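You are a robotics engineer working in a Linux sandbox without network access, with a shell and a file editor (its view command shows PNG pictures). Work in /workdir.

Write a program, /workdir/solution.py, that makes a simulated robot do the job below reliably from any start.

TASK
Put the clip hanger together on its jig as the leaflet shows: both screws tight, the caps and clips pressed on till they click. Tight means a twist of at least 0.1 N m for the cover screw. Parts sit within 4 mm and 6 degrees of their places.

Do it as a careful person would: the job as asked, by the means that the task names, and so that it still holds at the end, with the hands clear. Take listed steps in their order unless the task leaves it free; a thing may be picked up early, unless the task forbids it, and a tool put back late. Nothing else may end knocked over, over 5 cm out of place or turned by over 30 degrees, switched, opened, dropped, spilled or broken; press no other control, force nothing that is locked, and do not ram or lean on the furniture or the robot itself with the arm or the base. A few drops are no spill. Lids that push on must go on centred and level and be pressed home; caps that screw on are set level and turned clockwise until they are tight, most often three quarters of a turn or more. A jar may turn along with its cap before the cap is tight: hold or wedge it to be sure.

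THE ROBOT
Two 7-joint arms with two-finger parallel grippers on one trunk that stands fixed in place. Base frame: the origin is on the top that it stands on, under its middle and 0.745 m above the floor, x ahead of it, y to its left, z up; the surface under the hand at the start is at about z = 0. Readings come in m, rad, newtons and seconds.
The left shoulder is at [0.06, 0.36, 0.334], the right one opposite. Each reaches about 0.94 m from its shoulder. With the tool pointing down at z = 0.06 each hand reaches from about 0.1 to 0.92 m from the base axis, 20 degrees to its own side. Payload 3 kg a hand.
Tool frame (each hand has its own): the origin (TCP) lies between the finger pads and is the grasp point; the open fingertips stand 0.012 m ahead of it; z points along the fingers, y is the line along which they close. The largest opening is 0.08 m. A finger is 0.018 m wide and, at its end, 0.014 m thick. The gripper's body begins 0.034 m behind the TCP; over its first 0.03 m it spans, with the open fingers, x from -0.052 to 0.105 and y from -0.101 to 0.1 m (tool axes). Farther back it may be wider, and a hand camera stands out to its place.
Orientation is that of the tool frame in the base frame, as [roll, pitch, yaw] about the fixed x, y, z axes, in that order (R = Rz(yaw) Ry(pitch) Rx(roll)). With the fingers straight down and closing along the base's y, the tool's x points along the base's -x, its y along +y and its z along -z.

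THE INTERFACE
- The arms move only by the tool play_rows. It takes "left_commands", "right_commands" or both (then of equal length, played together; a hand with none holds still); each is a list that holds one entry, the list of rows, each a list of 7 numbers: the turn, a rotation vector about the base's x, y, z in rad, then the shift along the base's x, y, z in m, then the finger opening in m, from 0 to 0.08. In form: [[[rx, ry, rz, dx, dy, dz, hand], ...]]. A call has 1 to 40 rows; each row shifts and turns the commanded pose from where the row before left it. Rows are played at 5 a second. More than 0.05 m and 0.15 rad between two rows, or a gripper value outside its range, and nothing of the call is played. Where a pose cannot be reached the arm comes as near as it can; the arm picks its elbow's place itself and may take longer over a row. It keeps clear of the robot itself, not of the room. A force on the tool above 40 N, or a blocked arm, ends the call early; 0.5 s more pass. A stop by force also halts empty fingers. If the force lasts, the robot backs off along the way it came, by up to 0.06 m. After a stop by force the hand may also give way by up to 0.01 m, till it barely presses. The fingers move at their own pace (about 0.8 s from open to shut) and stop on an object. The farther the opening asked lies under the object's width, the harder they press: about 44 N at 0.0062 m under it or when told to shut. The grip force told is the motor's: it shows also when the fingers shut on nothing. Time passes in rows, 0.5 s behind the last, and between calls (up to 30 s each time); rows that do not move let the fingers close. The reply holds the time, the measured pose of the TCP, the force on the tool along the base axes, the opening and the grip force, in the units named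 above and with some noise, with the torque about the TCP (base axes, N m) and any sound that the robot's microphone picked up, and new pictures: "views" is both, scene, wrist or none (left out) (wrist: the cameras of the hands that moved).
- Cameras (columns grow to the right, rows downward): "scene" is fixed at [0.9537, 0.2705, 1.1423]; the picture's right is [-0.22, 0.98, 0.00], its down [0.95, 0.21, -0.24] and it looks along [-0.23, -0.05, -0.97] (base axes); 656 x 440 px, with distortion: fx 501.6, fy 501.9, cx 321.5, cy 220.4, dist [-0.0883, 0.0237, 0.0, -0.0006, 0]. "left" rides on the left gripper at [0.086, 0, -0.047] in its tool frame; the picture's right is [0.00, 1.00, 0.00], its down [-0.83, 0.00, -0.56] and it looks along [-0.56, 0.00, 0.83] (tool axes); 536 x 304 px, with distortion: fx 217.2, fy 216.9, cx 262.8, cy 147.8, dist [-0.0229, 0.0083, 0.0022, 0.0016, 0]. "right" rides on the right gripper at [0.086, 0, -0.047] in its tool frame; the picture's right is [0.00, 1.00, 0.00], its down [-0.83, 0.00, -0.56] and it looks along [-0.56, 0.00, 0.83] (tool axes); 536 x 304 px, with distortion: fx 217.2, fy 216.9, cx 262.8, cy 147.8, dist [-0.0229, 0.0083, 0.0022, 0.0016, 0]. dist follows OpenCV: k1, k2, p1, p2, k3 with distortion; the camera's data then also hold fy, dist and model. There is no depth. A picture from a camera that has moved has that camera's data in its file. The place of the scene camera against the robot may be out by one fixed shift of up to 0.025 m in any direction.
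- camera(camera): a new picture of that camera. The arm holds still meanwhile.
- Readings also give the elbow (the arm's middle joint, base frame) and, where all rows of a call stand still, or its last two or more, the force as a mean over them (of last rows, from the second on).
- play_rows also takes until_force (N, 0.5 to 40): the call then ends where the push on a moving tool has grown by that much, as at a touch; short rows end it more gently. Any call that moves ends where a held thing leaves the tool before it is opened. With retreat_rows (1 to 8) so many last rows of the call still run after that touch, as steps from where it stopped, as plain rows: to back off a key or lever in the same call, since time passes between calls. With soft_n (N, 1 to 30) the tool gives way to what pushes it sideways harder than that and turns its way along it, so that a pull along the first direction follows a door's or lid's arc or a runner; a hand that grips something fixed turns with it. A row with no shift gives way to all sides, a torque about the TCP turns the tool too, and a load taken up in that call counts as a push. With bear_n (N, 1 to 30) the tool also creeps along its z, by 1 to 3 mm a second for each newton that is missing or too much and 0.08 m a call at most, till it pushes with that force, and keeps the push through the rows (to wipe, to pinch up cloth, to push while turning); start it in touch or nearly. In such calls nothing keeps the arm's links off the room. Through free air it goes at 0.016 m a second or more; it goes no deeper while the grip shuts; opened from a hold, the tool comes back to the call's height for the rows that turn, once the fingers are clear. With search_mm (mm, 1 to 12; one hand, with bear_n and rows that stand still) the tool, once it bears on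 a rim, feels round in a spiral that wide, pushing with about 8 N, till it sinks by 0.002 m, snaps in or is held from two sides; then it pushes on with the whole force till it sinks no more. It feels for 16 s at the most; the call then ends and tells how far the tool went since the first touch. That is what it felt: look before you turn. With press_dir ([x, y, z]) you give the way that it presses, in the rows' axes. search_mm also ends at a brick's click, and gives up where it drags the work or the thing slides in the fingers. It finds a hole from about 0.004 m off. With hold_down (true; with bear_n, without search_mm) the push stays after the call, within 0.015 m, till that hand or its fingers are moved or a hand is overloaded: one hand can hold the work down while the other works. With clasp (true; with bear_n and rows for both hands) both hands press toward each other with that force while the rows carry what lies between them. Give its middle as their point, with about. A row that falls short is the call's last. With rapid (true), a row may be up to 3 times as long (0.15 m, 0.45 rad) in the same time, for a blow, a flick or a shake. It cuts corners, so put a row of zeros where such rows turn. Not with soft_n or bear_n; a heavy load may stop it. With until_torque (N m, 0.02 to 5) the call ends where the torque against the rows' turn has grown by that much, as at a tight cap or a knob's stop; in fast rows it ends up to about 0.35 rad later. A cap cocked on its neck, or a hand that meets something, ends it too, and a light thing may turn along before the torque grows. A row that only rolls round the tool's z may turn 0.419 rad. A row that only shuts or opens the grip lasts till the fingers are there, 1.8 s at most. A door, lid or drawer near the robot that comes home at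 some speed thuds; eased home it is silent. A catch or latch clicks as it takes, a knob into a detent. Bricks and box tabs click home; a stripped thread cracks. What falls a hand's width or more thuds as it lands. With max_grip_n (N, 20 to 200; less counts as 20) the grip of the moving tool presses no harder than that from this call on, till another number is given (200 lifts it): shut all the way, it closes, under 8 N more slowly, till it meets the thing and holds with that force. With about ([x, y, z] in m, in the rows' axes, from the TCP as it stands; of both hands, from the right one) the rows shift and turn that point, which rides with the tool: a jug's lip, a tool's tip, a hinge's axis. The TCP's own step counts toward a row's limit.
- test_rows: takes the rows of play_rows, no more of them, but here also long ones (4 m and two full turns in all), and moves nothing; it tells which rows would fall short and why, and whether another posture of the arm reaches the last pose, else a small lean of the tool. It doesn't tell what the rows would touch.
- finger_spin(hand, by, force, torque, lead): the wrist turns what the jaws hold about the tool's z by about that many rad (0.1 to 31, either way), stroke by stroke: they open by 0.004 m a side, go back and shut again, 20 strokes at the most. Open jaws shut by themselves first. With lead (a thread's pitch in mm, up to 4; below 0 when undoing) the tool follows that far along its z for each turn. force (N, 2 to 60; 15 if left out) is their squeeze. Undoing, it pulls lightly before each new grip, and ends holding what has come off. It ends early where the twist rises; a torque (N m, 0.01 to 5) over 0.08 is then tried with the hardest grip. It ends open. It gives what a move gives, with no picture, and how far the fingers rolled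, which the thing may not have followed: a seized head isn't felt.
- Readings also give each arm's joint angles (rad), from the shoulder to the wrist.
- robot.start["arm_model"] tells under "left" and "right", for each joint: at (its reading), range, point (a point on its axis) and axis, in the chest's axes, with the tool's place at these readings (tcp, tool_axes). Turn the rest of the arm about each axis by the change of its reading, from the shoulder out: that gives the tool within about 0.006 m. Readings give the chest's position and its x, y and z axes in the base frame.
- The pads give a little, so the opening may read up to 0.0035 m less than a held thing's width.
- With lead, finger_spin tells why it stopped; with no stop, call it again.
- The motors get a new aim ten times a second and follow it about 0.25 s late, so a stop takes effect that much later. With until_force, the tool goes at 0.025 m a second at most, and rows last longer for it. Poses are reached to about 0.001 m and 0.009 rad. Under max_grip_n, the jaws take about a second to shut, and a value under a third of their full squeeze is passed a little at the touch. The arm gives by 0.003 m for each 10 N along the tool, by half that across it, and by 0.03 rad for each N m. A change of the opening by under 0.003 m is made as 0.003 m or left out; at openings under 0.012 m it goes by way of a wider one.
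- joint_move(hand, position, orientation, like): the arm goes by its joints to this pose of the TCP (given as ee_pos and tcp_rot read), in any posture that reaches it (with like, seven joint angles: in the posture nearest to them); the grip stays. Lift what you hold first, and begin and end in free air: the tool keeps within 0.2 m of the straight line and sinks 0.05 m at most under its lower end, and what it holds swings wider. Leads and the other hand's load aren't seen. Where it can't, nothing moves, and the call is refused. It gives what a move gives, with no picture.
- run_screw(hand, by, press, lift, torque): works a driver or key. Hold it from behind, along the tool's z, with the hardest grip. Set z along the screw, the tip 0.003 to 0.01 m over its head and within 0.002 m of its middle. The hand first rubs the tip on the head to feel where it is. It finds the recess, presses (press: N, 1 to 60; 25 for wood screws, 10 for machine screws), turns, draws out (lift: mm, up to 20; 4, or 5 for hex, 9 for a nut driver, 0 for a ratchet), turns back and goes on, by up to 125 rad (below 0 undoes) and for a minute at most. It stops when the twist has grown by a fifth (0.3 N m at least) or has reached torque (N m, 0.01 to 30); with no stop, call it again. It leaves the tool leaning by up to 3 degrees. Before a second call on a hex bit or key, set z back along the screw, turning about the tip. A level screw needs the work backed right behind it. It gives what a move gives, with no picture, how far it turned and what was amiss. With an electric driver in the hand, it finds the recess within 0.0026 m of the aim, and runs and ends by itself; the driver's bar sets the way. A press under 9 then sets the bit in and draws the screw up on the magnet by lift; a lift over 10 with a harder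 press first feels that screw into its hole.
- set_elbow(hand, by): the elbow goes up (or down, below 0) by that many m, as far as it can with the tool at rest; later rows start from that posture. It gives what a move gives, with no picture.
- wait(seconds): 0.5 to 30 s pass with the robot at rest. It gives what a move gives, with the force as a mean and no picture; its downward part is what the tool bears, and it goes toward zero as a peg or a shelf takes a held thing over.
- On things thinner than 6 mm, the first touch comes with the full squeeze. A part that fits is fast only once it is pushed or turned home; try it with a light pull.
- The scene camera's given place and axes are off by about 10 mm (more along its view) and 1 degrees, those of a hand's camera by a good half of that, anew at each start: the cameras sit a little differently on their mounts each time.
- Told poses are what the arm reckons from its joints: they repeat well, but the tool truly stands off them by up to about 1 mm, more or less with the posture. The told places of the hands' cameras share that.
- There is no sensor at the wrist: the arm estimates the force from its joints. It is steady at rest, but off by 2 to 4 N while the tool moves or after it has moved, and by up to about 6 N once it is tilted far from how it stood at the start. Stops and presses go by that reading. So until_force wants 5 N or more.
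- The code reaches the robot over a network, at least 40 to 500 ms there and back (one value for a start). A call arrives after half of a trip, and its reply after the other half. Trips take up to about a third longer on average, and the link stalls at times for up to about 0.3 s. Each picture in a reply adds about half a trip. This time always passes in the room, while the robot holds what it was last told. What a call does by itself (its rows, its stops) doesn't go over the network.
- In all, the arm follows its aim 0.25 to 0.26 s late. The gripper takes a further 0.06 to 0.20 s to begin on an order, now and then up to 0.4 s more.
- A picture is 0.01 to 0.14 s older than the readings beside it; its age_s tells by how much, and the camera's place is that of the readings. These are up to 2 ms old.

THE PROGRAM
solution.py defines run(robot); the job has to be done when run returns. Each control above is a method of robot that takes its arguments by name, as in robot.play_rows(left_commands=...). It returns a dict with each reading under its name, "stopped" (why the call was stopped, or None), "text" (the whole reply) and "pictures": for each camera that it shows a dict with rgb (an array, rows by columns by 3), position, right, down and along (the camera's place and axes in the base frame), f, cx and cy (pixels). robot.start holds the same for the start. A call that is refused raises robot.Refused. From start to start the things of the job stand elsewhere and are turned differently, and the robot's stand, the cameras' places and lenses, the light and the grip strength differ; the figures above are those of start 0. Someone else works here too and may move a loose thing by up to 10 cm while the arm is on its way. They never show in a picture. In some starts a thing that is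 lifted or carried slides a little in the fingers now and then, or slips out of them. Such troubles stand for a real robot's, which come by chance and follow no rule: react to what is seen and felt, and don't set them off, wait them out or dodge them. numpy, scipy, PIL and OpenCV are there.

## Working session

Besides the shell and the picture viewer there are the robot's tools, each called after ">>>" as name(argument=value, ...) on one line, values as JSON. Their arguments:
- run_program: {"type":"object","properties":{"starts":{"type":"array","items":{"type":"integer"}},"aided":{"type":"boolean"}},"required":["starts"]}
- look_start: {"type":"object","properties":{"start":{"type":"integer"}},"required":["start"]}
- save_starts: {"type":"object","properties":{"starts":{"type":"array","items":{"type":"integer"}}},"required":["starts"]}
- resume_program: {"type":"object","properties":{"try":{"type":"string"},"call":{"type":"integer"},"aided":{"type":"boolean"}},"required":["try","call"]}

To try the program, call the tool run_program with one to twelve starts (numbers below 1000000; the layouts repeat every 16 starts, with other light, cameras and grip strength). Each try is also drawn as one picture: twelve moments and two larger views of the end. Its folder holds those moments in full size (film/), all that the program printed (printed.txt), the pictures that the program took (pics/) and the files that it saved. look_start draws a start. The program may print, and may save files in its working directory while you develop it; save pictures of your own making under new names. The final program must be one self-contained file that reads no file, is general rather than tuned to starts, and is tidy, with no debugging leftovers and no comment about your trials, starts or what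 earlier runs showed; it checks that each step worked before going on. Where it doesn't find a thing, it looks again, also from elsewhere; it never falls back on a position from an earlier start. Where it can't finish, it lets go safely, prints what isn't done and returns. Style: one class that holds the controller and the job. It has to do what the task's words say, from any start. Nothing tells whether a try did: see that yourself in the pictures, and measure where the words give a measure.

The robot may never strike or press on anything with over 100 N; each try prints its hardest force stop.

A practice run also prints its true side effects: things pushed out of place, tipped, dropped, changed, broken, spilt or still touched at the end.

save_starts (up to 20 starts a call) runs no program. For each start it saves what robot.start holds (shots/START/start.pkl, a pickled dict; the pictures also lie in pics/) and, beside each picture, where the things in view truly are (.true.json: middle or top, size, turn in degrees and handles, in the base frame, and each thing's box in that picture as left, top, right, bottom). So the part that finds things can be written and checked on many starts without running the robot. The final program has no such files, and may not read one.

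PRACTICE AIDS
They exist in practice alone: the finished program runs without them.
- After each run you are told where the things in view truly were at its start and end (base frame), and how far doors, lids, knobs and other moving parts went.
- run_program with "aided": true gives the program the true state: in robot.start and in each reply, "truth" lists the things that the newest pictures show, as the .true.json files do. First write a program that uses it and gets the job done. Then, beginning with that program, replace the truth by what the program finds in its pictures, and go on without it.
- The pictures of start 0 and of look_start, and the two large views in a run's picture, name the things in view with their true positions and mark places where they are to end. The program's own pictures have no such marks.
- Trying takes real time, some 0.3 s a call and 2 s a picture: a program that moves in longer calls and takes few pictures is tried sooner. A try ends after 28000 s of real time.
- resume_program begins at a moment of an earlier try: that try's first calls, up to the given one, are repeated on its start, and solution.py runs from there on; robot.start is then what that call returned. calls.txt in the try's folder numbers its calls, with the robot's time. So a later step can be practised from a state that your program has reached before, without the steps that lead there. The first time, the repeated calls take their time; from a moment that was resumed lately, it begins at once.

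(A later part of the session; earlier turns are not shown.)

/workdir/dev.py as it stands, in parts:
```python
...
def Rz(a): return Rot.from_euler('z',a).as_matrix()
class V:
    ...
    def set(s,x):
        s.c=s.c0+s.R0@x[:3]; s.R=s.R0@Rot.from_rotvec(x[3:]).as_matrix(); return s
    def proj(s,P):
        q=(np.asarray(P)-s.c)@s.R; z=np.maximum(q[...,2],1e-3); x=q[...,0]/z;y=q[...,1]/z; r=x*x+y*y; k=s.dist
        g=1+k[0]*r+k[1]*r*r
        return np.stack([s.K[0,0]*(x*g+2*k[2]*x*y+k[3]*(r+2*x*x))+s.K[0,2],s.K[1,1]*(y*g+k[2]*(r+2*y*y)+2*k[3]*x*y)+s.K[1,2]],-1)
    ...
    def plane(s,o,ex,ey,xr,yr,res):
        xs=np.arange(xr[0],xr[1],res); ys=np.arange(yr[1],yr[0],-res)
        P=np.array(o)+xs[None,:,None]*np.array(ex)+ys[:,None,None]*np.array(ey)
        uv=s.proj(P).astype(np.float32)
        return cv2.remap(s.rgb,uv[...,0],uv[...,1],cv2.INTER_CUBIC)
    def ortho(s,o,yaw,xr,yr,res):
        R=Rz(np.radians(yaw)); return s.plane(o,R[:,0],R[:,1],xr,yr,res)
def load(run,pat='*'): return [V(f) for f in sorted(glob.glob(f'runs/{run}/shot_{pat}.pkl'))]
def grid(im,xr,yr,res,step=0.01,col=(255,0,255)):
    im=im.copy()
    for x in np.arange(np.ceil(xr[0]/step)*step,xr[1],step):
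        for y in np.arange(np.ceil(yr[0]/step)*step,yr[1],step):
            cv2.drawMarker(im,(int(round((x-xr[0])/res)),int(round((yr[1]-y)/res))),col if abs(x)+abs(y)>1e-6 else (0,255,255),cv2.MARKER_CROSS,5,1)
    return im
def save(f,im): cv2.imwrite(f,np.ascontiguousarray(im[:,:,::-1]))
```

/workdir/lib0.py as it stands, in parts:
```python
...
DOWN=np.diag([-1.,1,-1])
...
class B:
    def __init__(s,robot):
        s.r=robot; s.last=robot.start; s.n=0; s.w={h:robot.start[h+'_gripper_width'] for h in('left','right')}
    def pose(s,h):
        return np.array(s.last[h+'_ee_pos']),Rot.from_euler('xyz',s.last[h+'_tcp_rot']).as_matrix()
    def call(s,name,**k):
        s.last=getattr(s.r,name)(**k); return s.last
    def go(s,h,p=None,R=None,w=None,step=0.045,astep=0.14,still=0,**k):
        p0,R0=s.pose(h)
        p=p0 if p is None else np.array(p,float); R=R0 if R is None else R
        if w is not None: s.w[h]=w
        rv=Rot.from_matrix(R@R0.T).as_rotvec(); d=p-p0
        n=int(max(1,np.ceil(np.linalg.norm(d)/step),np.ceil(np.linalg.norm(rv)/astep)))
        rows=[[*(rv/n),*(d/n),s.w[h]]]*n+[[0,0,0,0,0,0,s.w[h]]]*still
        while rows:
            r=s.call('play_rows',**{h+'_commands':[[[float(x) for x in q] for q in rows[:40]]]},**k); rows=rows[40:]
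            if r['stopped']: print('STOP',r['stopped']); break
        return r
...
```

View /workdir/v/a.png

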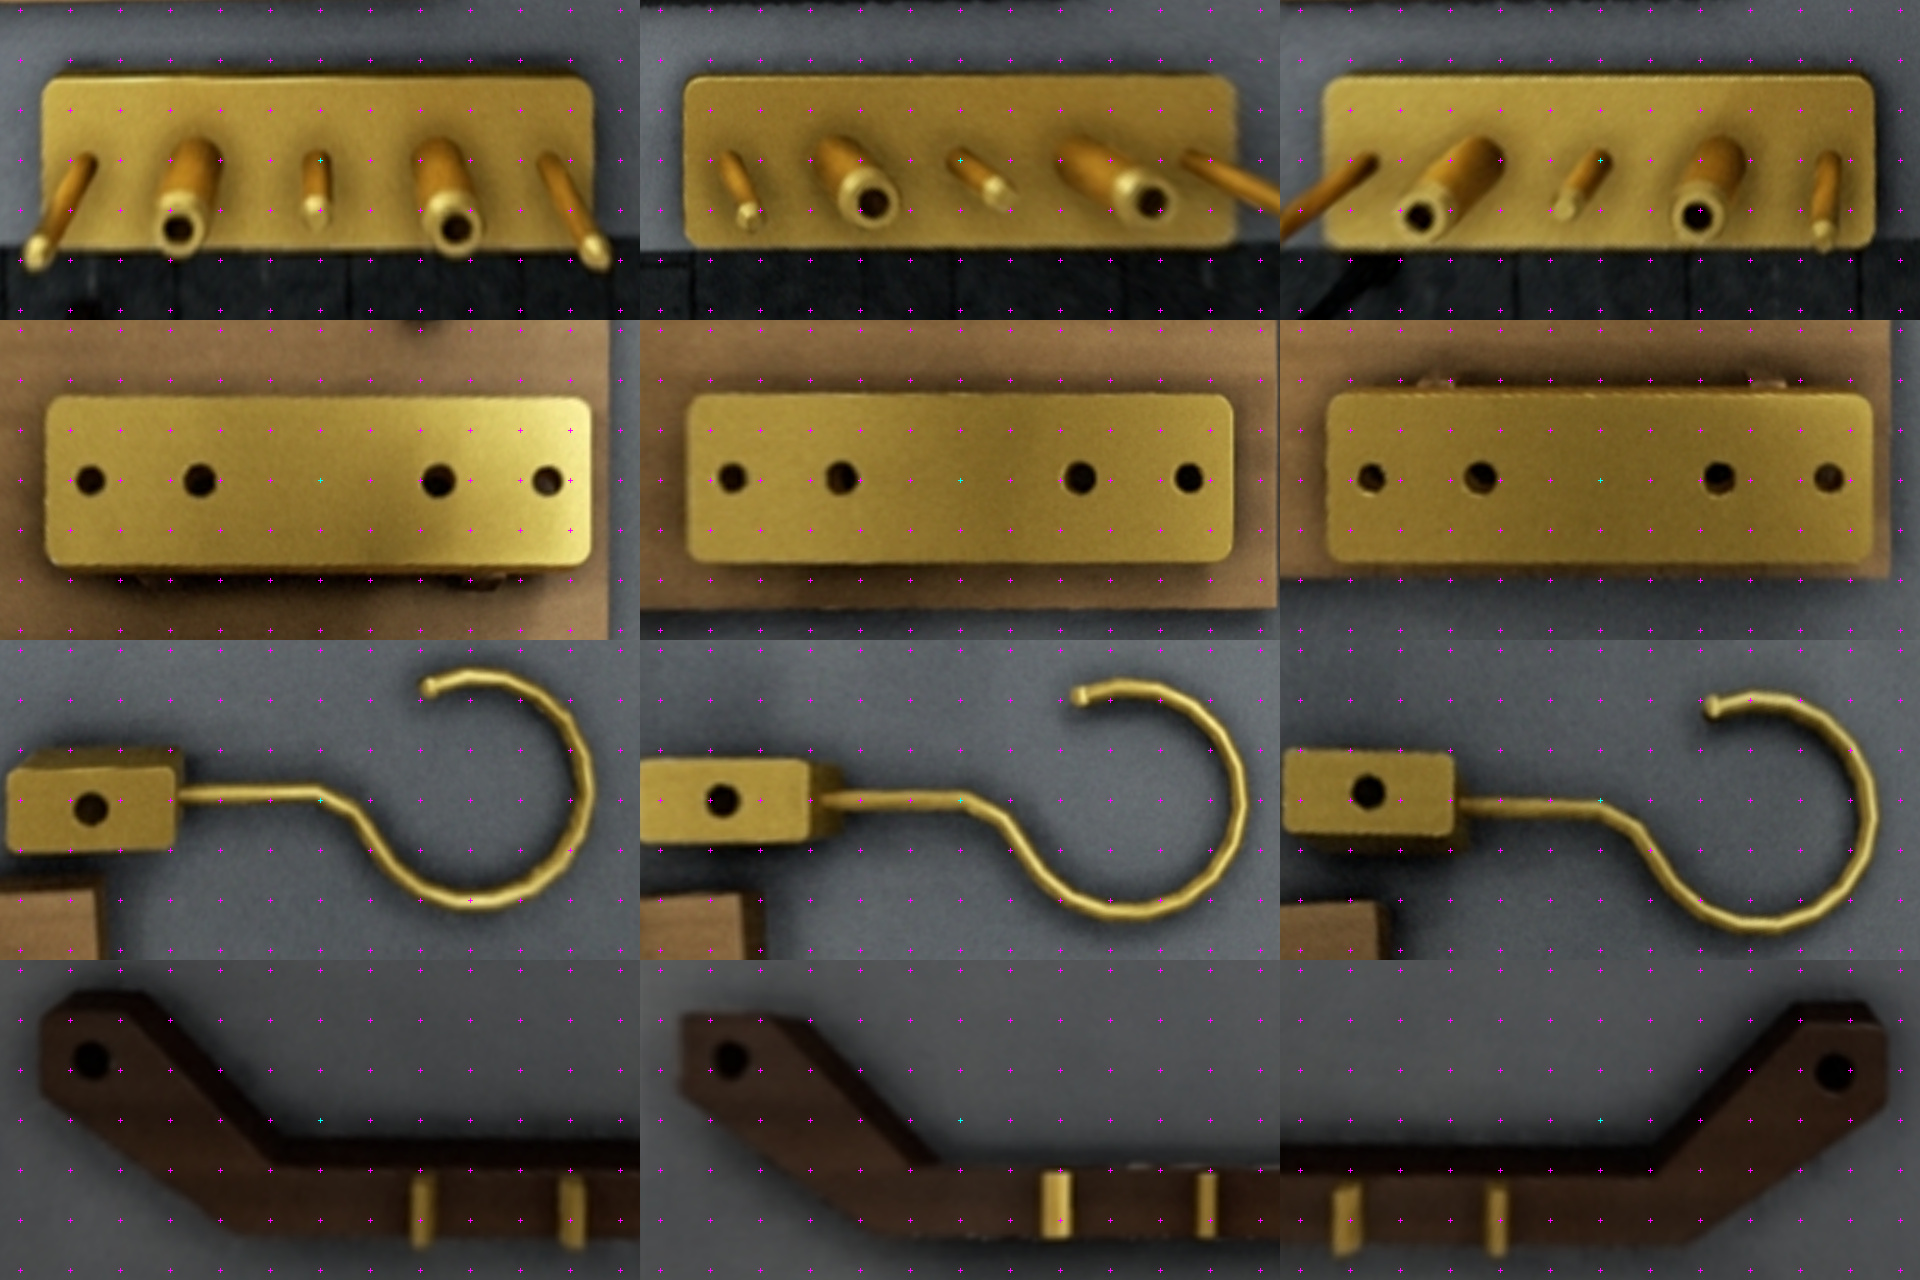

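```bash
cd /workdir; cat > meas.py <<'E'
from dev import *
from scipy.ndimage import map_coordinates, gaussian_filter
def seg(a,b,z,n,trim=0.12):
    a=np.array(a,float);b=np.array(b,float);t=np.linspace(trim,1-trim,n)[:,None];d=(b-a)/np.linalg.norm(b-a)
    return np.c_[a+t*(b-a),np.full(n,z),np.tile([d[1],-d[0],0],(n,1))]
def poly(pts,z,n,trim=0.15): return np.vstack([seg(pts[i],pts[(i+1)%len(pts)],z,n if np.isscalar(n) else n[i],trim) for i in range(len(pts))])
def rect(cx,cy,w,h,z,n=5,trim=.2): return poly([(cx-w/2,cy-h/2),(cx+w/2,cy-h/2),(cx+w/2,cy+h/2),(cx-w/2,cy+h/2)],z,n,trim)
def hole(cx,cy,d,z,n=12):
    a=np.arange(n)*2*np.pi/n; return np.c_[cx+d/2*np.cos(a),cy+d/2*np.sin(a),np.full(n,z),-np.cos(a),-np.sin(a),0*a]
def chan(v,w,gamma=1.0):
    return ((v.rgb/255.)**gamma)@np.array(w)
def world(S,pose,tilt=None):
    R=Rz(np.radians(pose[2]))
    if tilt is not None: R=R@tilt
    return (S[:,:3]@R.T+[pose[0],pose[1],0])*1e-3,S[:,3:6]@R.T
def find(v,img,P,N,half):
    uv=v.proj(P); T=np.cross(N,[0,0,1]); t=v.proj(P+T*2e-4)-uv; t/=np.linalg.norm(t,axis=1)[:,None]
    n=np.c_[t[:,1],-t[:,0]]; n*=np.sign(((v.proj(P+N*2e-4)-uv)*n).sum(1))[:,None]
    s=np.arange(-half-1,half+1.01,0.25)
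    prof=0
    for k in(-0.7,0,0.7):
        q=uv[:,None]+s[None,:,None]*n[:,None]+k*t[:,None]
        prof=prof+map_coordinates(img,[q[...,1],q[...,0]],order=3,mode='nearest')/3
    g=prof[:,:-4]-prof[:,4:]; sg=s[2:-2]
    i=np.clip(g.argmax(1),1,g.shape[1]-2); r=np.arange(len(P)); a,b,c=g[r,i-1],g[r,i],g[r,i+1]
    off=sg[i]+0.25*np.clip(0.5*(a-c)/np.minimum(a-2*b+c,-1e-9),-1,1)
    ok=(b>=a)&(b>=c)&(uv[:,0]>5)&(uv[:,0]<530)&(uv[:,1]>4)&(uv[:,1]<222)&((P-v.c)@v.R[:,2]>0.03)
    return uv+off[:,None]*n,n,ok*b
def fit(model,par,free,views,cal,w=(1,0,0),gamma=1.0,halves=(6,4,2.5,1.5,1.5),freecal=False,sv=0.4,thr=0.02,draw=None):
    imgs=[chan(v,w,gamma) for v in views]
    x=np.r_[[par[k] for k in free],np.zeros(6),np.zeros(3*len(views))]; nf=len(free)
    def setup(x):
        p=dict(par);p.update(zip(free,x[:nf]))
        for i,v in enumerate(views):
            v.set(cal+np.r_[x[nf:nf+3]*1e-3,np.radians(x[nf+3:nf+6])]); v.c=v.c+x[nf+6+3*i:nf+9+3*i]*1e-3
        return p,world(model(p),(p['x'],p['y'],p['a']))
    for h in halves:
        p,(P,N)=setup(x); obs=[find(v,im,P,N,h) for v,im in zip(views,imgs)]
        def f(x):
            p,(P,N)=setup(x)
            return np.concatenate([(((v.proj(P)-q)*n).sum(1))[s>thr] for v,(q,n,s) in zip(views,obs)]+[x[nf:nf+6]*(0.02 if freecal else 30),x[nf+6:]*0.5/sv])
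        x=least_squares(f,x,loss='soft_l1',f_scale=0.25).x
    p,(P,N)=setup(x); r=f(x)
    print({k:round(float(p[k]),2) for k in free},'res %.2f n %d'%(np.median(abs(r)),len(r)))
    print('  view shifts',np.round(x[nf+6:].reshape(-1,3),1).tolist())
    c=cal+np.r_[x[nf:nf+3]*1e-3,np.radians(x[nf+3:nf+6])]
    if freecal: print('  cal',np.round(c[:3]*1e3,2),np.round(np.degrees(c[3:]),2))
    return p,c
E
cat > t2.py <<'E'
from meas import *
cal=pickle.load(open('runs/004_start0/cal.pkl','rb'))
vs={int(v.name[:3]):v for v in load('004_start0')}
def jig(p):
    S=[]
    for s in(-1,1):
        for t in(-1,1): S.append(rect(s*p['fx'],t*p['fy'],p['fl'],p['fw'],p['fz'],(5,2,5,2),.25))
        S.append(rect(s*p['ex'],0,p['fw'],p['fl'],p['fz'],(2,5,2,5),.25))
        S.append(rect(s*p['px'],p['py'],p['pw'],p['pw'],p['pz'],6))
    S.append(rect(p['rx'],p['ry'],p['rl'],p['rw'],p['rz'],(8,2,8,2),.25))
    return np.vstack(S)
par=dict(x=665,y=171,a=90,fx=35.5,fy=22,fl=25,fw=7.5,fz=18,ex=60,px=162,py=-55,pw=41,pz=16,rx=0,ry=80,rl=66,rw=8,rz=21)
for g in(1.0,2.2):
    p,c=fit(jig,par,list(par),[vs[i] for i in range(7,19)],cal['left'],gamma=g,freecal=True,thr=0.02 if g==1 else 0.01)
cal['left']=c
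def arm(p,s=1):
    pts=[(p['x0'],p['y0']),(p['x1'],p['y1']),(p['x2'],p['y2']),(p['x3'],p['y3']),(p['x4'],p['y4']),(p['x5'],p['y5']),(p['x6'],p['y6']),(p['x7'],p['y7'])]
    S=np.vstack([poly(pts,p['z'],(6,14,3,3,14,6,1,6),.22)[:-7],poly(pts,p['z'],(6,14,3,3,14,6,1,6),.22)[-6:],hole(24,0,p['d1'],p['z'],16),hole(p['hx'],0,p['d2'],p['z'])]); S[:,0]*=s;S[:,3]*=s
    return S
pa=dict(x0=9,y0=-18,x1=56,y1=-20,x2=167,y2=-75,x3=184,y3=-71,x4=186,y4=-54,x5=61,y5=16,x6=10,y6=18,x7=9,y7=17,z=15,d1=11.6,d2=6,hx=46)
def start(c,a,s): 
    q=np.array(c)-(Rz(np.radians(a))@[s*97.5,-28.5,0])[:2]; return dict(x=q[0],y=q[1],a=a)
fr=['x','y','a','x0','y0','x1','y1','x2','y2','x3','y3','x4','y4','x5','y5','y6','z','d1','d2','hx']
def arm2(p,s): 
    p=dict(p);p['x7']=p['x0'];p['x6']=p['x0']+.1;p['y7']=p['y6']-.1; return arm(p,s)
for g in(1,2.2):
  fit(lambda p:arm2(p,1),{**pa,**start((734,422),21,1)},fr,[vs[i] for i in(19,20,21,25,11)],cal['left'],gamma=g)
  fit(lambda p:arm2(p,-1),{**pa,**start((822,209),59,-1)},fr,[vs[i] for i in(22,23,24)],cal['left'],gamma=g)
def cover(p): return np.vstack([rect(0,0,p['l'],p['w'],p['z'],(12,5,12,5),.18)]+[hole(s*p[a],0,p[d],p['z']) for s in(-1,1) for a,d in(('h1','d1'),('h2','d2'))])
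pc=dict(x=585,y=-165,a=180,l=110,w=34,z=23,h1=24,h2=46,d1=6.6,d2=6)
for g in(1,2.2): p,c=fit(cover,pc,list(pc),[vs[i] for i in(40,41,42,52,53)],cal['right'],w=(0,1,0),gamma=g,freecal=False)
pickle.dump(cal,open('runs/004_start0/cal.pkl','wb'))
E
python3 t2.py
```

```text
{'x': 664.8, 'y': 171.39, 'a': 90.09, 'fx': 34.96, 'fy': 21.95, 'fl': 24.23, 'fw': 6.35, 'fz': 16.42, 'ex': 59.93, 'px': 160.04, 'py': -54.94, 'pw': 39.92, 'pz': 16.24, 'rx': -0.0, 'ry': 78.05, 'rl': 63.65, 'rw': 7.75, 'rz': 21.82} res 0.10 n 1105
  view shifts [[0.2, -0.2, 0.1], [-0.0, 0.0, 0.2], [0.0, 0.0, 0.1], [-0.2, -0.1, -0.1], [0.1, 0.3, -0.2], [-0.0, -0.4, -0.4], [-0.1, 0.1, -0.2], [0.2, -0.1, -0.0], [0.0, 0.1, -0.1], [-0.2, 0.0, 0.1], [0.0, 0.0, 0.1], [-0.0, -0.0, 0.2]]
  cal [ 4.7  -0.93  0.43] [-0.2   0.33  0.53]
{'x': 664.81, 'y': 171.37, 'a': 90.1, 'fx': 34.95, 'fy': 21.94, 'fl': 23.84, 'fw': 5.96, 'fz': 16.53, 'ex': 59.88, 'px': 160.0, 'py': -54.86, 'pw': 39.39, 'pz': 16.36, 'rx': -0.05, 'ry': 78.09, 'rl': 63.22, 'rw': 7.25, 'rz': 21.91} res 0.11 n 1143
  view shifts [[0.2, -0.1, 0.1], [-0.0, 0.0, 0.2], [0.1, 0.1, 0.2], [-0.2, -0.1, -0.0], [0.1, 0.3, -0.2], [-0.0, -0.4, -0.4], [-0.1, 0.1, -0.1], [0.2, -0.1, -0.0], [-0.0, 0.1, -0.3], [-0.3, -0.0, 0.1], [0.0, 0.1, 0.1], [-0.1, -0.1, 0.1]]
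  cal [ 4.68 -0.88  0.38] [-0.19  0.34  0.52]
{'x': 633.22, 'y': 414.41, 'a': 21.3, 'x0': 9.11, 'y0': -17.93, 'x1': 55.24, 'y1': -19.98, 'x2': 165.76, 'y2': -75.12, 'x3': 182.06, 'y3': -71.54, 'x4': 184.21, 'y4': -53.93, 'x5': 60.11, 'y5': 16.03, 'y6': 17.94, 'z': 14.62, 'd1': 11.68, 'd2': 5.76, 'hx': 46.09} res 0.10 n 319
  view shifts [[0.0, 0.3, 0.1], [-0.4, -0.1, -0.2], [0.0, -0.0, -0.0], [-0.0, -0.1, 0.0], [0.1, -0.0, 0.0]]
{'x': 847.11, 'y': 307.33, 'a': 58.71, 'x0': 8.98, 'y0': -18.03, 'x1': 54.7, 'y1': -20.03, 'x2': 171.8, 'y2': -78.68, 'x3': 182.38, 'y3': -69.81, 'x4': 183.85, 'y4': -53.93, 'x5': 60.09, 'y5': 16.02, 'y6': 18.06, 'z': 14.87, 'd1': 11.27, 'd2': 5.38, 'hx': 46.06} res 0.06 n 223
  view shifts [[0.1, 0.0, -0.1], [0.1, -0.0, 0.4], [-0.3, 0.0, -0.1]]
{'x': 633.28, 'y': 414.34, 'a': 21.36, 'x0': 9.28, 'y0': -17.74, 'x1': 55.23, 'y1': -19.81, 'x2': 165.58, 'y2': -74.99, 'x3': 181.75, 'y3': -71.54, 'x4': 183.59, 'y4': -54.12, 'x5': 59.92, 'y5': 15.79, 'y6': 17.74, 'z': 14.66, 'd1': 12.28, 'd2': 6.5, 'hx': 46.05} res 0.09 n 319
  view shifts [[-0.0, 0.2, 0.0], [-0.4, -0.2, 0.0], [0.1, 0.0, -0.0], [-0.0, -0.0, 0.0], [0.2, -0.0, 0.0]]
{'x': 847.06, 'y': 307.29, 'a': 58.72, 'x0': 9.1, 'y0': -17.86, 'x1': 55.01, 'y1': -19.87, 'x2': 171.77, 'y2': -78.44, 'x3': 182.13, 'y3': -69.67, 'x4': 183.69, 'y4': -54.08, 'x5': 60.05, 'y5': 15.86, 'y6': 17.91, 'z': 14.76, 'd1': 11.77, 'd2': 5.97, 'hx': 46.0} res 0.06 n 224
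  view shifts [[0.1, -0.0, -0.1], [0.1, -0.0, 0.3], [-0.3, 0.0, -0.1]]
{'x': 585.32, 'y': -165.36, 'a': 179.96, 'l': 109.9, 'w': 34.02, 'z': 22.18, 'h1': 24.05, 'h2': 46.02, 'd1': 6.46, 'd2': 5.72} res 0.12 n 424
  view shifts [[-0.1, 0.0, 0.1], [-0.1, 0.1, 0.1], [0.2, -0.3, -0.1], [-0.0, 0.1, 0.0], [0.0, 0.0, -0.1]]
{'x': 585.25, 'y': -165.35, 'a': 179.95, 'l': 109.58, 'w': 33.74, 'z': 22.29, 'h1': 24.02, 'h2': 46.0, 'd1': 7.04, 'd2': 6.32} res 0.10 n 426
  view shifts [[-0.1, -0.1, 0.1], [-0.0, 0.1, 0.1], [0.2, -0.2, -0.1], [-0.0, 0.1, 0.0], [0.0, 0.0, -0.1]]
```

```bash
cd /workdir; cat > t1.py <<'E'
from dev import *
cal=pickle.load(open('runs/004_start0/cal.pkl','rb'))
vs={v.name[:3]:v.set(cal[v.hand]) for v in load('004_start0')}
v3={v.name[:3]:v.set(cal['left']) for v in load('003_start0')}
res=0.000125;xr,yr=(-.04,.04),(-.022,.022)
def g(im): return (255*(im/255.)**0.7).astype(np.uint8)
o=np.array([0.475,0.336,0.014]);R=Rz(np.radians(-39+90))
A=[grid(g(v.ortho(o,-39+90,xr,yr,res)),xr,yr,res,0.01) for v in(vs['032'],vs['033'],v3['008'])]
yr2=(-.014,.03)
B=[]
for v in (v3['008'],vs['033'],vs['034']):
    s=np.sign((v.c-o)@R[:,1]); print((v.c-o)@R)
    B.append(grid(g(v.plane(o*[1,1,0]+R[:,1]*0.012*s,R[:,0],[0,0,1],xr,yr2,res)),xr,yr2,res,0.01))
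def crop(v,P,r=26,n=320):
    u=v.proj(P); M=np.array([[2*r/n,0,u[0]-r],[0,2*r/n,u[1]-r]]); return cv2.warpAffine(g(v.rgb),M,(n,n),flags=cv2.INTER_CUBIC|cv2.WARP_INVERSE_MAP)
C=[crop(vs[k],[.725,-.075,.004]) for k in('043','044','045')]+[crop(vs[k],[.707,-.266,.012]) for k in('046','047','048')]
save('v/a.png',np.vstack([np.hstack(A),np.hstack(B),np.hstack(C)]))
E
python3 t1.py
```

```text
[ 0.03048984 -0.05030313  0.03181855]
[ 0.03222084 -0.07663943  0.09750919]
[ 0.03300354 -0.07618178  0.0973105 ]
```

View /workdir/v/a.png

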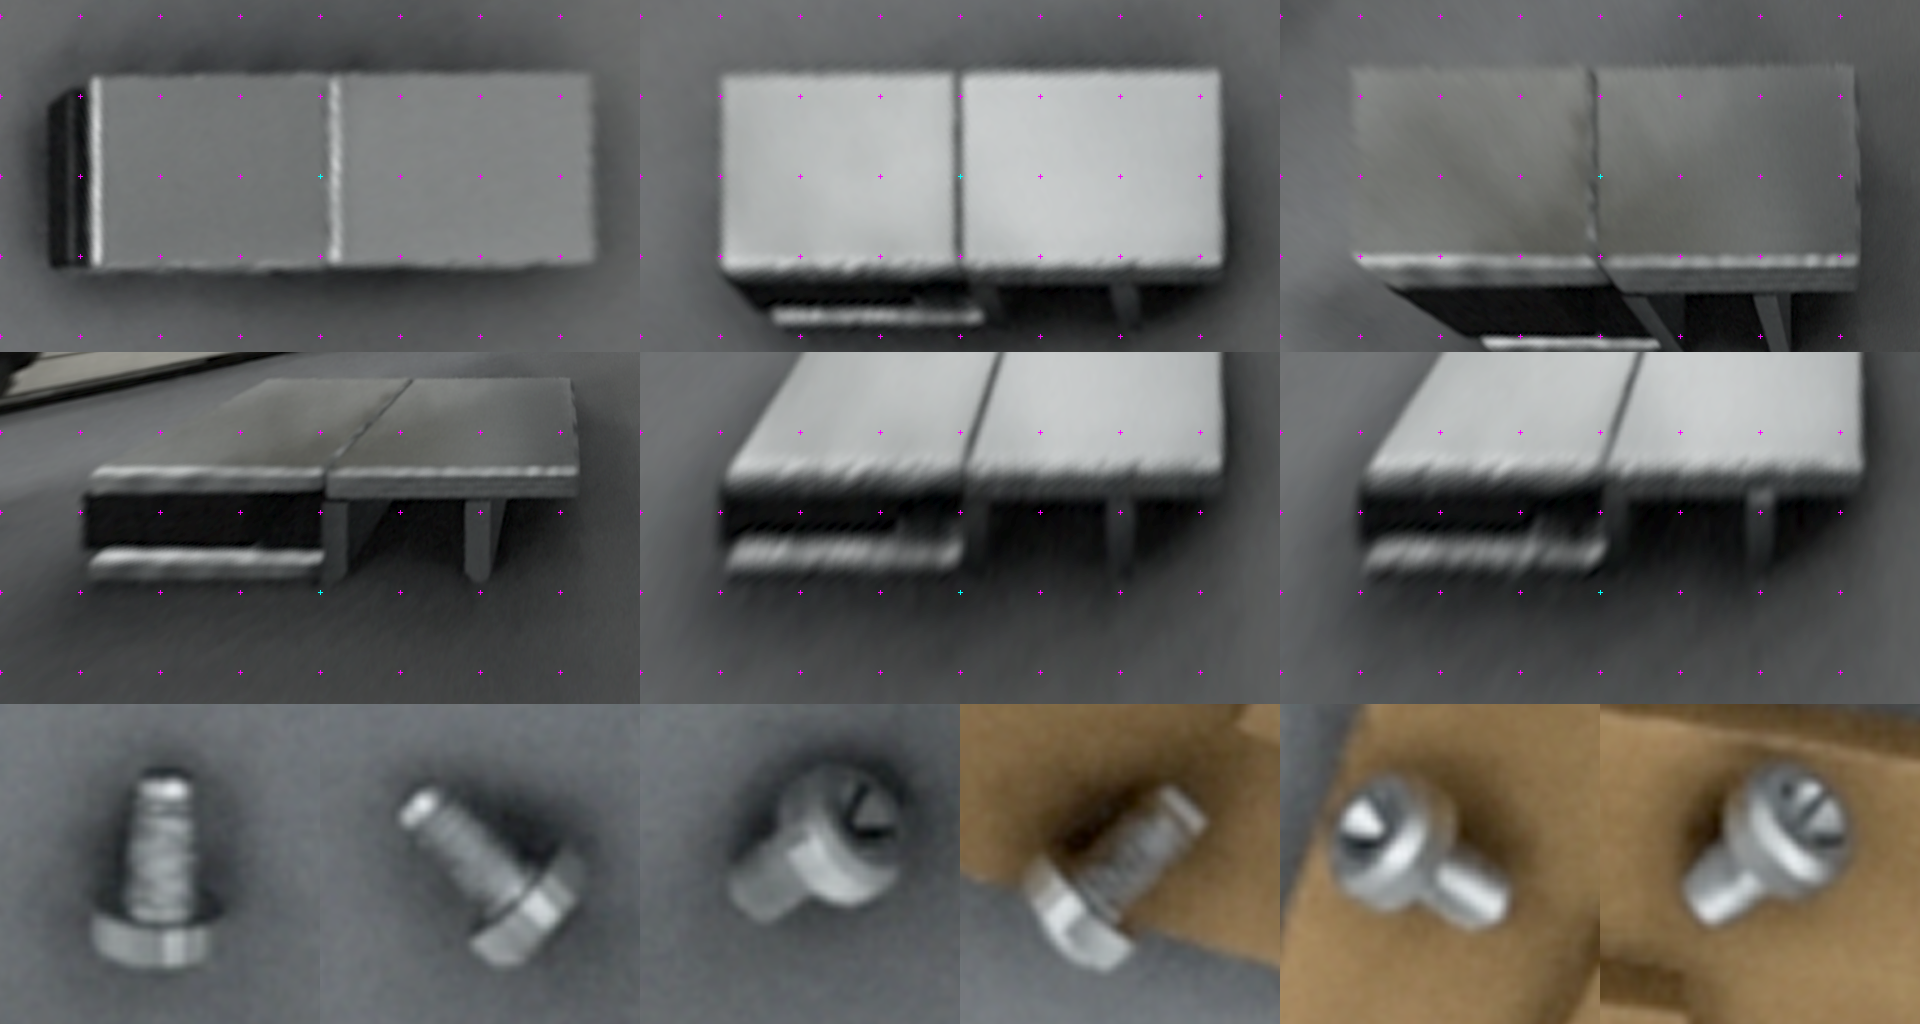

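```bash
cd /workdir
cat > solution.py <<'E'
exec(open('/workdir/lib0.py').read())
def run(robot):
    b=B(robot); h='left'
    def rep(t,r):
        p,R=b.pose(h); print(t,'t',r['time_s'],np.round(p*1000,1),np.round(Rot.from_matrix(R@DOWN.T).as_rotvec()*1000,1),'F',r[h+'_contact_force'],'T',r[h+'_torque'],'w',r[h+'_gripper_width'],r['stopped'])
    def rows(L,**k): return b.call('play_rows',left_commands=[[[float(x) for x in q] for q in L]],**k)
    W=0.0
    rep('go',b.go(h,[0.66,0.26,0.08],DOWN,w=W))
    for i in range(3): rep('zero',rows([[0]*6+[W]]))
    rep('wait',b.call('wait',seconds=2))
    for ax in(3,4,5,2):
      for d in(0.0003,0.0003,0.0003,-0.0003,-0.0003,-0.0003,0.002,-0.002):
        q=[0]*6+[W];q[ax]=d*(5 if ax==2 else 1); rep('ax%d %.4f'%(ax,q[ax]),rows([q]))
    rep('go',b.go(h,[0.62,0.28,0.034],DOWN))
    r=rows([[0,0,0,0,0,-0.001,W]]*20,until_force=6); rep('touch',r); print(r['text'])
    rep('zero',rows([[0]*6+[W]]*3))
    for i in range(4): rep('down1',rows([[0,0,0,0,0,-0.001,W]]+[[0]*6+[W]]*3))
    for i in range(6): rep('up1',rows([[0,0,0,0,0,0.001,W]]+[[0]*6+[W]]*3))
    r=rows([[0]*6+[W]]*15,bear_n=15); rep('bear',r); print({k:v for k,v in r.items() if 'right' not in k and k not in('text',)})
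    rep('zero',rows([[0]*6+[W]]*3))
    rep('up',rows([[0,0,0,0,0,0.03,W]]*2))
    r=robot.test_rows(left_commands=[[[0,0,0,0.2,0,0,0],[0,0,0,0.1,0,0,0],[0,0,3,-0.2,0,0,0]]]); print(r)
E

```

```text
(no output)
```

>>> run_program(starts=[0])

```text
start 0: the program ran to its end; ended at 61 s after 54 calls; force stops 0; side effects: none; picture: runs/005_start0/film.png
truly, at the start (base frame, m): pinned yoke middle [0.85, -0.16, 0.012], turned 89.0 degrees; brass hook middle [0.473, -0.292, 0.005], turned 87.0 degrees; left hanger arm middle [0.822, 0.209, 0.017], turned 59.0 degrees; right hanger arm middle [0.734, 0.422, 0.017], turned 21.0 degrees; yoke cover middle [0.585, -0.165, 0.021], turned 180.0 degrees; cranked trouser bar middle [0.671, 0.536, 0.008], turned 180.0 degrees; cover screw middle [0.725, -0.075, 0.004], turned -48.0 degrees; cover screw middle [0.707, -0.266, 0.012], turned 18.0 degrees; domed cap middle [0.462, -0.112, 0.008], turned -164.0 degrees; trouser clip middle [0.632, 0.637, 0.007], turned 163.0 degrees; domed cap middle [0.505, 0.186, 0.008], turned -133.0 degrees; trouser clip middle [0.475, 0.336, 0.007], turned -39.0 degrees; fittings board middle [0.667, -0.205, 0.009], turned 90.0 degrees; stubby screwdriver middle [0.501, 0.636, 0.052], turned -77.0 degrees; leaflet middle [0.307, 0.21, 0.133], turned 95.0 degrees; screwdriver stand middle [0.5, 0.638, 0.019], turned 106.0 degrees
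truly, at the end (base frame, m): pinned yoke middle [0.85, -0.16, 0.012], turned 89.0 degrees; brass hook middle [0.473, -0.292, 0.005], turned 87.0 degrees; left hanger arm middle [0.822, 0.209, 0.017], turned 59.0 degrees; right hanger arm middle [0.734, 0.422, 0.017], turned 21.0 degrees; yoke cover middle [0.585, -0.165, 0.021], turned 180.0 degrees; cranked trouser bar middle [0.671, 0.536, 0.008], turned 180.0 degrees; cover screw middle [0.725, -0.075, 0.004], turned -48.0 degrees; cover screw middle [0.707, -0.266, 0.012], turned 18.0 degrees; domed cap middle [0.462, -0.112, 0.008], turned -164.0 degrees; trouser clip middle [0.632, 0.637, 0.007], turned 163.0 degrees; domed cap middle [0.505, 0.186, 0.008], turned -133.0 degrees; trouser clip middle [0.475, 0.336, 0.007], turned -39.0 degrees; leaflet middle [0.307, 0.21, 0.133], turned 95.0 degrees; fittings board middle [0.667, -0.205, 0.009], turned 90.0 degrees; stubby screwdriver middle [0.501, 0.636, 0.052], turned -77.0 degrees; screwdriver stand middle [0.5, 0.638, 0.019], turned 106.0 degrees
 on the tool changed by as much as was asked; the commanded pose now lies on the row's line, as far along as the tool got
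zero t 40.3 [620.1 279.6  23.6] [ 1.6 -5.  -3.6] F [-0.9, -0.3, 0.6] T [0.32, -0.22, -0.12] w 0.0 None
down1 t 41.8 [620.1 279.6  23.5] [ 1.6 -4.  -3.6] F [-1.7, 0.0, 2.9] T [0.28, -0.21, -0.13] w 0.0 None
down1 t 43.2 [620.1 279.6  23.5] [ 1.6 -4.  -3.6] F [-2.8, -0.1, 5.3] T [0.3, -0.16, -0.16] w 0.0 None
down1 t 44.7 [620.1 279.6  23.5] [ 1.6 -4.  -3.6] F [-4.1, 0.3, 7.4] T [0.26, -0.16, -0.16] w 0.0 None
down1 t 46.1 [620.1 279.6  23.5] [ 1.6 -4.  -3.6] F [-4.8, 0.6, 10.0] T [0.25, -0.09, -0.13] w 0.0 None
up1 t 47.6 [620.1 279.6  23.5] [ 1.6 -4.  -3.6] F [-3.9, 0.2, 7.7] T [0.28, -0.14, -0.13] w 0.0 None
up1 t 49.0 [620.1 279.6  23.5] [ 1.6 -4.  -3.6] F [-2.9, 0.2, 5.1] T [0.26, -0.15, -0.14] w 0.0 None
up1 t 50.5 [620.1 279.6  23.5] [ 1.6 -4.  -3.6] F [-2.0, -0.2, 3.1] T [0.31, -0.21, -0.14] w 0.0 None
up1 t 51.9 [620.  279.6  23.6] [ 1.6 -5.  -3.6] F [-1.1, -0.2, 0.3] T [0.34, -0.22, -0.12] w 0.0 None
up1 t 53.4 [620.  279.5  24.2] [ 1.6 -5.  -3.6] F [-0.9, -0.4, -0.4] T [0.27, -0.13, -0.18] w 0.0 None
up1 t 54.8 [620.1 279.4  25.2] [ 1.6 -5.  -3.6] F [-1.4, 0.1, -1.0] T [0.23, -0.26, -0.25] w 0.0 None
bear t 58.5 [620.3 279.5  23.5] [ 1.6 -2.  -3.6] F [-8.3, 0.6, 15.0] T [0.34, 0.16, -0.17] w 0.0 None
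{'stopped': None, 'time_s': 58.5, 'left_ee_pos': [0.6203, 0.2795, 0.0235], 'left_tcp_rot': [3.14, 0.002, 3.138], 'left_contact_force': [-8.3, 0.6, 15.0], 'left_mean force': [-8.2, 0.64, 14.59], 'left_torque': [0.34, 0.16, -0.17], 'left_gripper_width': 0.0, 'left_grasp_force': 23.6, 'left_joint angles': [0.101, 0.602, 0.037, 2.122, -0.056, 0.417, 0.178], 'left_elbow': [0.3051, 0.3318, 0.548], "left joints allow a turn about the tool's z of": [4.538, -2.618], 'chest position': [-0.0002, 0.0, 0.3339], 'chest axes': [[1.0, 0.0, 0.0003], [0.0, 1.0, 0.0001], [-0.0003, -0.0001, 1.0]], 'pictures': {}}
zero t 59.7 [620.3 279.5  23.5] [ 1.6 -2.  -3.6] F [-8.6, 0.5, 15.0] T [0.34, 0.12, -0.15] w 0.0 None
up t 60.8 [620.1 280.   77. ] [-0.6 -2.  -3.6] F [-0.5, -0.8, -0.1] T [0.38, -0.12, -0.13] w 0.0 None
{'stopped': None, 'text': 'left hand would fall short: row 2, 3 (row 2: the arm is stretched; short by 0.058 m and 0.0 rad; another posture of the arm reaches the last pose)', 'left hand would fall short': 'row 2, 3 (row 2: the arm is stretched; short by 0.058 m and 0.0 rad; another posture of the arm reaches the last pose)', 'pictures': {}}
```

```bash
cd /workdir; grep -v '^right\|^chest' $(ls -d runs/* | tail -1)/printed.txt | cut -c1-900
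```

```text
go t 2.0 [659.7 259.9  79.4] [1.6 5.  5.6] F [-0.9, -0.9, 0.3] T [0.36, -0.09, -0.02] w 0.0 None
zero t 2.9 [659.7 260.4  79.8] [0.4 3.  5.6] F [-1.5, -0.3, -0.3] T [0.3, -0.27, -0.09] w 0.0 None
zero t 3.7 [659.7 260.4  79.7] [0.4 3.  5.6] F [-1.6, -0.5, -0.1] T [0.33, -0.27, -0.08] w 0.0 None
zero t 4.5 [659.7 260.4  79.7] [0.4 3.  5.6] F [-1.6, -0.5, -0.1] T [0.31, -0.28, -0.08] w 0.0 None
wait t 7.2 [659.7 260.4  79.7] [0.4 3.  5.6] F [-1.7, -0.7, -0.2] T [0.34, -0.27, -0.1] w 0.0 None
ax3 0.0003 t 8.1 [659.7 260.4  79.7] [0.4 3.  5.6] F [-1.5, -0.5, -0.2] T [0.32, -0.26, -0.09] w 0.0 None
ax3 0.0003 t 8.9 [659.7 260.4  79.7] [0.4 3.  5.6] F [-1.8, -0.3, -0.1] T [0.31, -0.27, -0.07] w 0.0 None
ax3 0.0003 t 9.8 [661.  259.6  79.3] [0.4 3.  5.6] F [-1.2, -0.6, 0.4] T [0.36, -0.28, -0.12] w 0.0 None
ax3 -0.0003 t 10.6 [661.  259.7  79.4] [0.4 3.  5.6] F [-1.5, -0.8, 0.2] T [0.38, -0.3, -0.12] w 0.0 None
ax3 -0.0003 t 11.4 [660.1 259.4  79.6] [0.4 3.  5.6] F [0.4, -1.1, 0.2] T [0.44, -0.12, -0.24] w 0.0 None
ax3 -0.0003 t 12.3 [660.  259.4  79.5] [0.4 3.  5.6] F [0.3, -1.0, -0.1] T [0.43, -0.1, -0.23] w 0.0 None
ax3 0.0020 t 13.2 [662.  260.1  79.3] [0.4 5.  5.6] F [-0.2, -0.8, 0.3] T [0.43, -0.11, -0.2] w 0.0 None
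ax3 -0.0020 t 14.0 [660.6 259.6  79.8] [0.4 3.  5.6] F [-0.9, -0.6, 0.3] T [0.39, -0.19, -0.05] w 0.0 None
ax4 0.0003 t 14.9 [660.5 259.7  79.6] [0.4 3.  5.6] F [-0.6, -0.8, 0.3] T [0.4, -0.19, -0.06] w 0.0 None
ax4 0.0003 t 15.7 [660.4 260.9  79.4] [0.4 3.  5.6] F [-0.7, -0.9, 0.3] T [0.34, -0.08, -0.04] w 0.0 None
ax4 0.0003 t 16.6 [660.4 260.9  79.4] [0.4 3.  5.6] F [-0.7, -0.5, 0.3] T [0.3, -0.07, -0.05] w 0.0 None
ax4 -0.0003 t 17.4 [660.4 260.9  79.4] [0.4 3.  5.6] F [-0.5, -0.6, 0.3] T [0.32, -0.07, -0.06] w 0.0 None
ax4 -0.0003 t 18.3 [660.4 260.8  79.4] [0.4 3.  5.6] F [-0.5, -0.9, 0.3] T [0.35, -0.06, -0.06] w 0.0 None
ax4 -0.0003 t 19.1 [660.4 259.8  79.3] [0.4 3.  5.6] F [-0.1, -0.4, 0.5] T [0.19, 0.0, 0.02] w 0.0 None
ax4 0.0020 t 20.0 [660.  262.   79.5] [0.4 3.  5.6] F [-0.5, -1.1, 0.0] T [0.18, -0.1, -0.18] w 0.0 None
ax4 -0.0020 t 20.8 [659.4 260.2  79.5] [0.4 3.  5.6] F [-0.4, -1.2, 1.1] T [0.34, -0.1, 0.01] w 0.0 None
ax5 0.0003 t 21.7 [659.4 260.3  79.6] [0.4 3.  5.6] F [-0.3, -1.3, 0.9] T [0.36, -0.11, 0.01] w 0.0 None
ax5 0.0003 t 22.6 [659.7 260.1  80.5] [0.4 3.  5.6] F [-1.4, -0.8, 0.8] T [0.38, -0.11, 0.06] w 0.0 None
ax5 0.0003 t 23.4 [659.6 260.1  80.3] [0.4 3.  5.6] F [-1.3, -0.8, 0.7] T [0.38, -0.1, 0.06] w 0.0 None
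ax5 -0.0003 t 24.3 [659.7 260.1  80.4] [0.4 3.  5.6] F [-1.3, -0.9, 0.6] T [0.38, -0.11, 0.06] w 0.0 None
ax5 -0.0003 t 25.1 [659.7 260.1  80.4] [0.4 3.  5.6] F [-1.4, -0.7, 0.6] T [0.37, -0.13, 0.07] w 0.0 None
ax5 -0.0003 t 26.0 [659.6 260.3  79.1] [0.4 3.  5.6] F [0.7, -0.6, 0.7] T [0.34, 0.15, -0.02] w 0.0 None
ax5 0.0020 t 26.8 [659.5 260.3  81.4] [0.4 3.  5.6] F [-0.5, -2.2, 0.8] T [0.55, -0.14, -0.21] w 0.0 None
ax5 -0.0020 t 27.7 [659.7 260.2  79.6] [0.4 3.  5.6] F [-1.3, -0.3, -0.2] T [0.37, -0.11, -0.26] w 0.0 None
ax2 0.0015 t 28.6 [659.7 260.3  79.6] [0.4 3.  5.6] F [-1.3, -0.4, -0.2] T [0.39, -0.12, -0.26] w 0.0 None
ax2 0.0015 t 29.5 [659.7 260.2  79.6] [0.4 3.  5.6] F [-1.1, -0.4, -0.2] T [0.38, -0.1, -0.26] w 0.0 None
ax2 0.0015 t 30.4 [659.7 260.2  79.6] [0.4 3.  5.6] F [-1.3, -0.4, -0.1] T [0.4, -0.11, -0.25] w 0.0 None
ax2 -0.0015 t 31.2 [659.7 260.2  79.6] [0.4 3.  5.6] F [-1.2, -0.4, -0.4] T [0.39, -0.11, -0.28] w 0.0 None
ax2 -0.0015 t 32.1 [659.7 260.2  79.6] [0.4 3.  5.6] F [-1.3, -0.3, 0.0] T [0.38, -0.1, -0.25] w 0.0 None
ax2 -0.0015 t 32.9 [659.7 260.2  79.6] [0.4 3.  5.6] F [-1.2, -0.6, -0.2] T [0.41, -0.09, -0.26] w 0.0 None
ax2 0.0100 t 33.8 [659.7 260.3  79.6] [ 0.6  4.  14.6] F [0.3, -0.1, 1.0] T [0.27, 0.0, -0.24] w 0.0 None
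ax2 -0.0100 t 34.6 [659.7 260.3  79.6] [0.6 3.  5.6] F [0.1, -0.3, 0.1] T [0.25, -0.01, -0.2] w 0.0 None
go t 35.7 [620.1 279.8  34.2] [ 1.6 -7.  -3.6] F [0.1, -0.1, 0.5] T [0.3, -0.2, -0.12] w 0.0 None
touch t 39.0 [620.1 279.6  23.6] [ 1.6 -5.  -3.6] F [-0.7, -0.2, 0.7] T [0.32, -0.23, -0.13] w 0.0 stopped in row 14 (left hand): the force on the tool changed by as much as was asked; the commanded pose now lies on the row's line, as far along as the tool got
time_s: 39.0
left_ee_pos: [0.6201, 0.2796, 0.0236]
left_tcp_rot: [3.14, 0.005, 3.138]
left_contact_force: [-0.7, -0.2, 0.7]
left_torque: [0.32, -0.23, -0.13]
left_gripper_width: 0.0
left_grasp_force: 22.9
left_joint angles: [0.103, 0.6, 0.035, 2.126, -0.058, 0.412, 0.182]
left_elbow: [0.305, 0.332, 0.5481]
left joints allow a turn about the tool's z of: [4.538, -2.618]
stopped in row 14 (left hand): the force on the tool changed by as much as was asked; the commanded pose now lies on the row's line, as far along as the tool got
zero t 40.3 [620.1 279.6  23.6] [ 1.6 -5.  -3.6] F [-0.9, -0.3, 0.6] T [0.32, -0.22, -0.12] w 0.0 None
down1 t 41.8 [620.1 279.6  23.5] [ 1.6 -4.  -3.6] F [-1.7, 0.0, 2.9] T [0.28, -0.21, -0.13] w 0.0 None
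down1 t 43.2 [620.1 279.6  23.5] [ 1.6 -4.  -3.6] F [-2.8, -0.1, 5.3] T [0.3, -0.16, -0.16] w 0.0 None
down1 t 44.7 [620.1 279.6  23.5] [ 1.6 -4.  -3.6] F [-4.1, 0.3, 7.4] T [0.26, -0.16, -0.16] w 0.0 None
down1 t 46.1 [620.1 279.6  23.5] [ 1.6 -4.  -3.6] F [-4.8, 0.6, 10.0] T [0.25, -0.09, -0.13] w 0.0 None
up1 t 47.6 [620.1 279.6  23.5] [ 1.6 -4.  -3.6] F [-3.9, 0.2, 7.7] T [0.28, -0.14, -0.13] w 0.0 None
up1 t 49.0 [620.1 279.6  23.5] [ 1.6 -4.  -3.6] F [-2.9, 0.2, 5.1] T [0.26, -0.15, -0.14] w 0.0 None
up1 t 50.5 [620.1 279.6  23.5] [ 1.6 -4.  -3.6] F [-2.0, -0.2, 3.1] T [0.31, -0.21, -0.14] w 0.0 None
up1 t 51.9 [620.  279.6  23.6] [ 1.6 -5.  -3.6] F [-1.1, -0.2, 0.3] T [0.34, -0.22, -0.12] w 0.0 None
up1 t 53.4 [620.  279.5  24.2] [ 1.6 -5.  -3.6] F [-0.9, -0.4, -0.4] T [0.27, -0.13, -0.18] w 0.0 None
up1 t 54.8 [620.1 279.4  25.2] [ 1.6 -5.  -3.6] F [-1.4, 0.1, -1.0] T [0.23, -0.26, -0.25] w 0.0 None
bear t 58.5 [620.3 279.5  23.5] [ 1.6 -2.  -3.6] F [-8.3, 0.6, 15.0] T [0.34, 0.16, -0.17] w 0.0 None
{'stopped': None, 'time_s': 58.5, 'left_ee_pos': [0.6203, 0.2795, 0.0235], 'left_tcp_rot': [3.14, 0.002, 3.138], 'left_contact_force': [-8.3, 0.6, 15.0], 'left_mean force': [-8.2, 0.64, 14.59], 'left_torque': [0.34, 0.16, -0.17], 'left_gripper_width': 0.0, 'left_grasp_force': 23.6, 'left_joint angles': [0.101, 0.602, 0.037, 2.122, -0.056, 0.417, 0.178], 'left_elbow': [0.3051, 0.3318, 0.548], "left joints allow a turn about the tool's z of": [4.538, -2.618], 'chest position': [-0.0002, 0.0, 0.3339], 'chest axes': [[1.0, 0.0, 0.0003], [0.0, 1.0, 0.0001], [-0.0003, -0.0001, 1.0]], 'pictures': {}}
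zero t 59.7 [620.3 279.5  23.5] [ 1.6 -2.  -3.6] F [-8.6, 0.5, 15.0] T [0.34, 0.12, -0.15] w 0.0 None
up t 60.8 [620.1 280.   77. ] [-0.6 -2.  -3.6] F [-0.5, -0.8, -0.1] T [0.38, -0.12, -0.13] w 0.0 None
{'stopped': None, 'text': 'left hand would fall short: row 2, 3 (row 2: the arm is stretched; short by 0.058 m and 0.0 rad; another posture of the arm reaches the last pose)', 'left hand would fall short': 'row 2, 3 (row 2: the arm is stretched; short by 0.058 m and 0.0 rad; another posture of the arm reaches the last pose)', 'pictures': {}}
```

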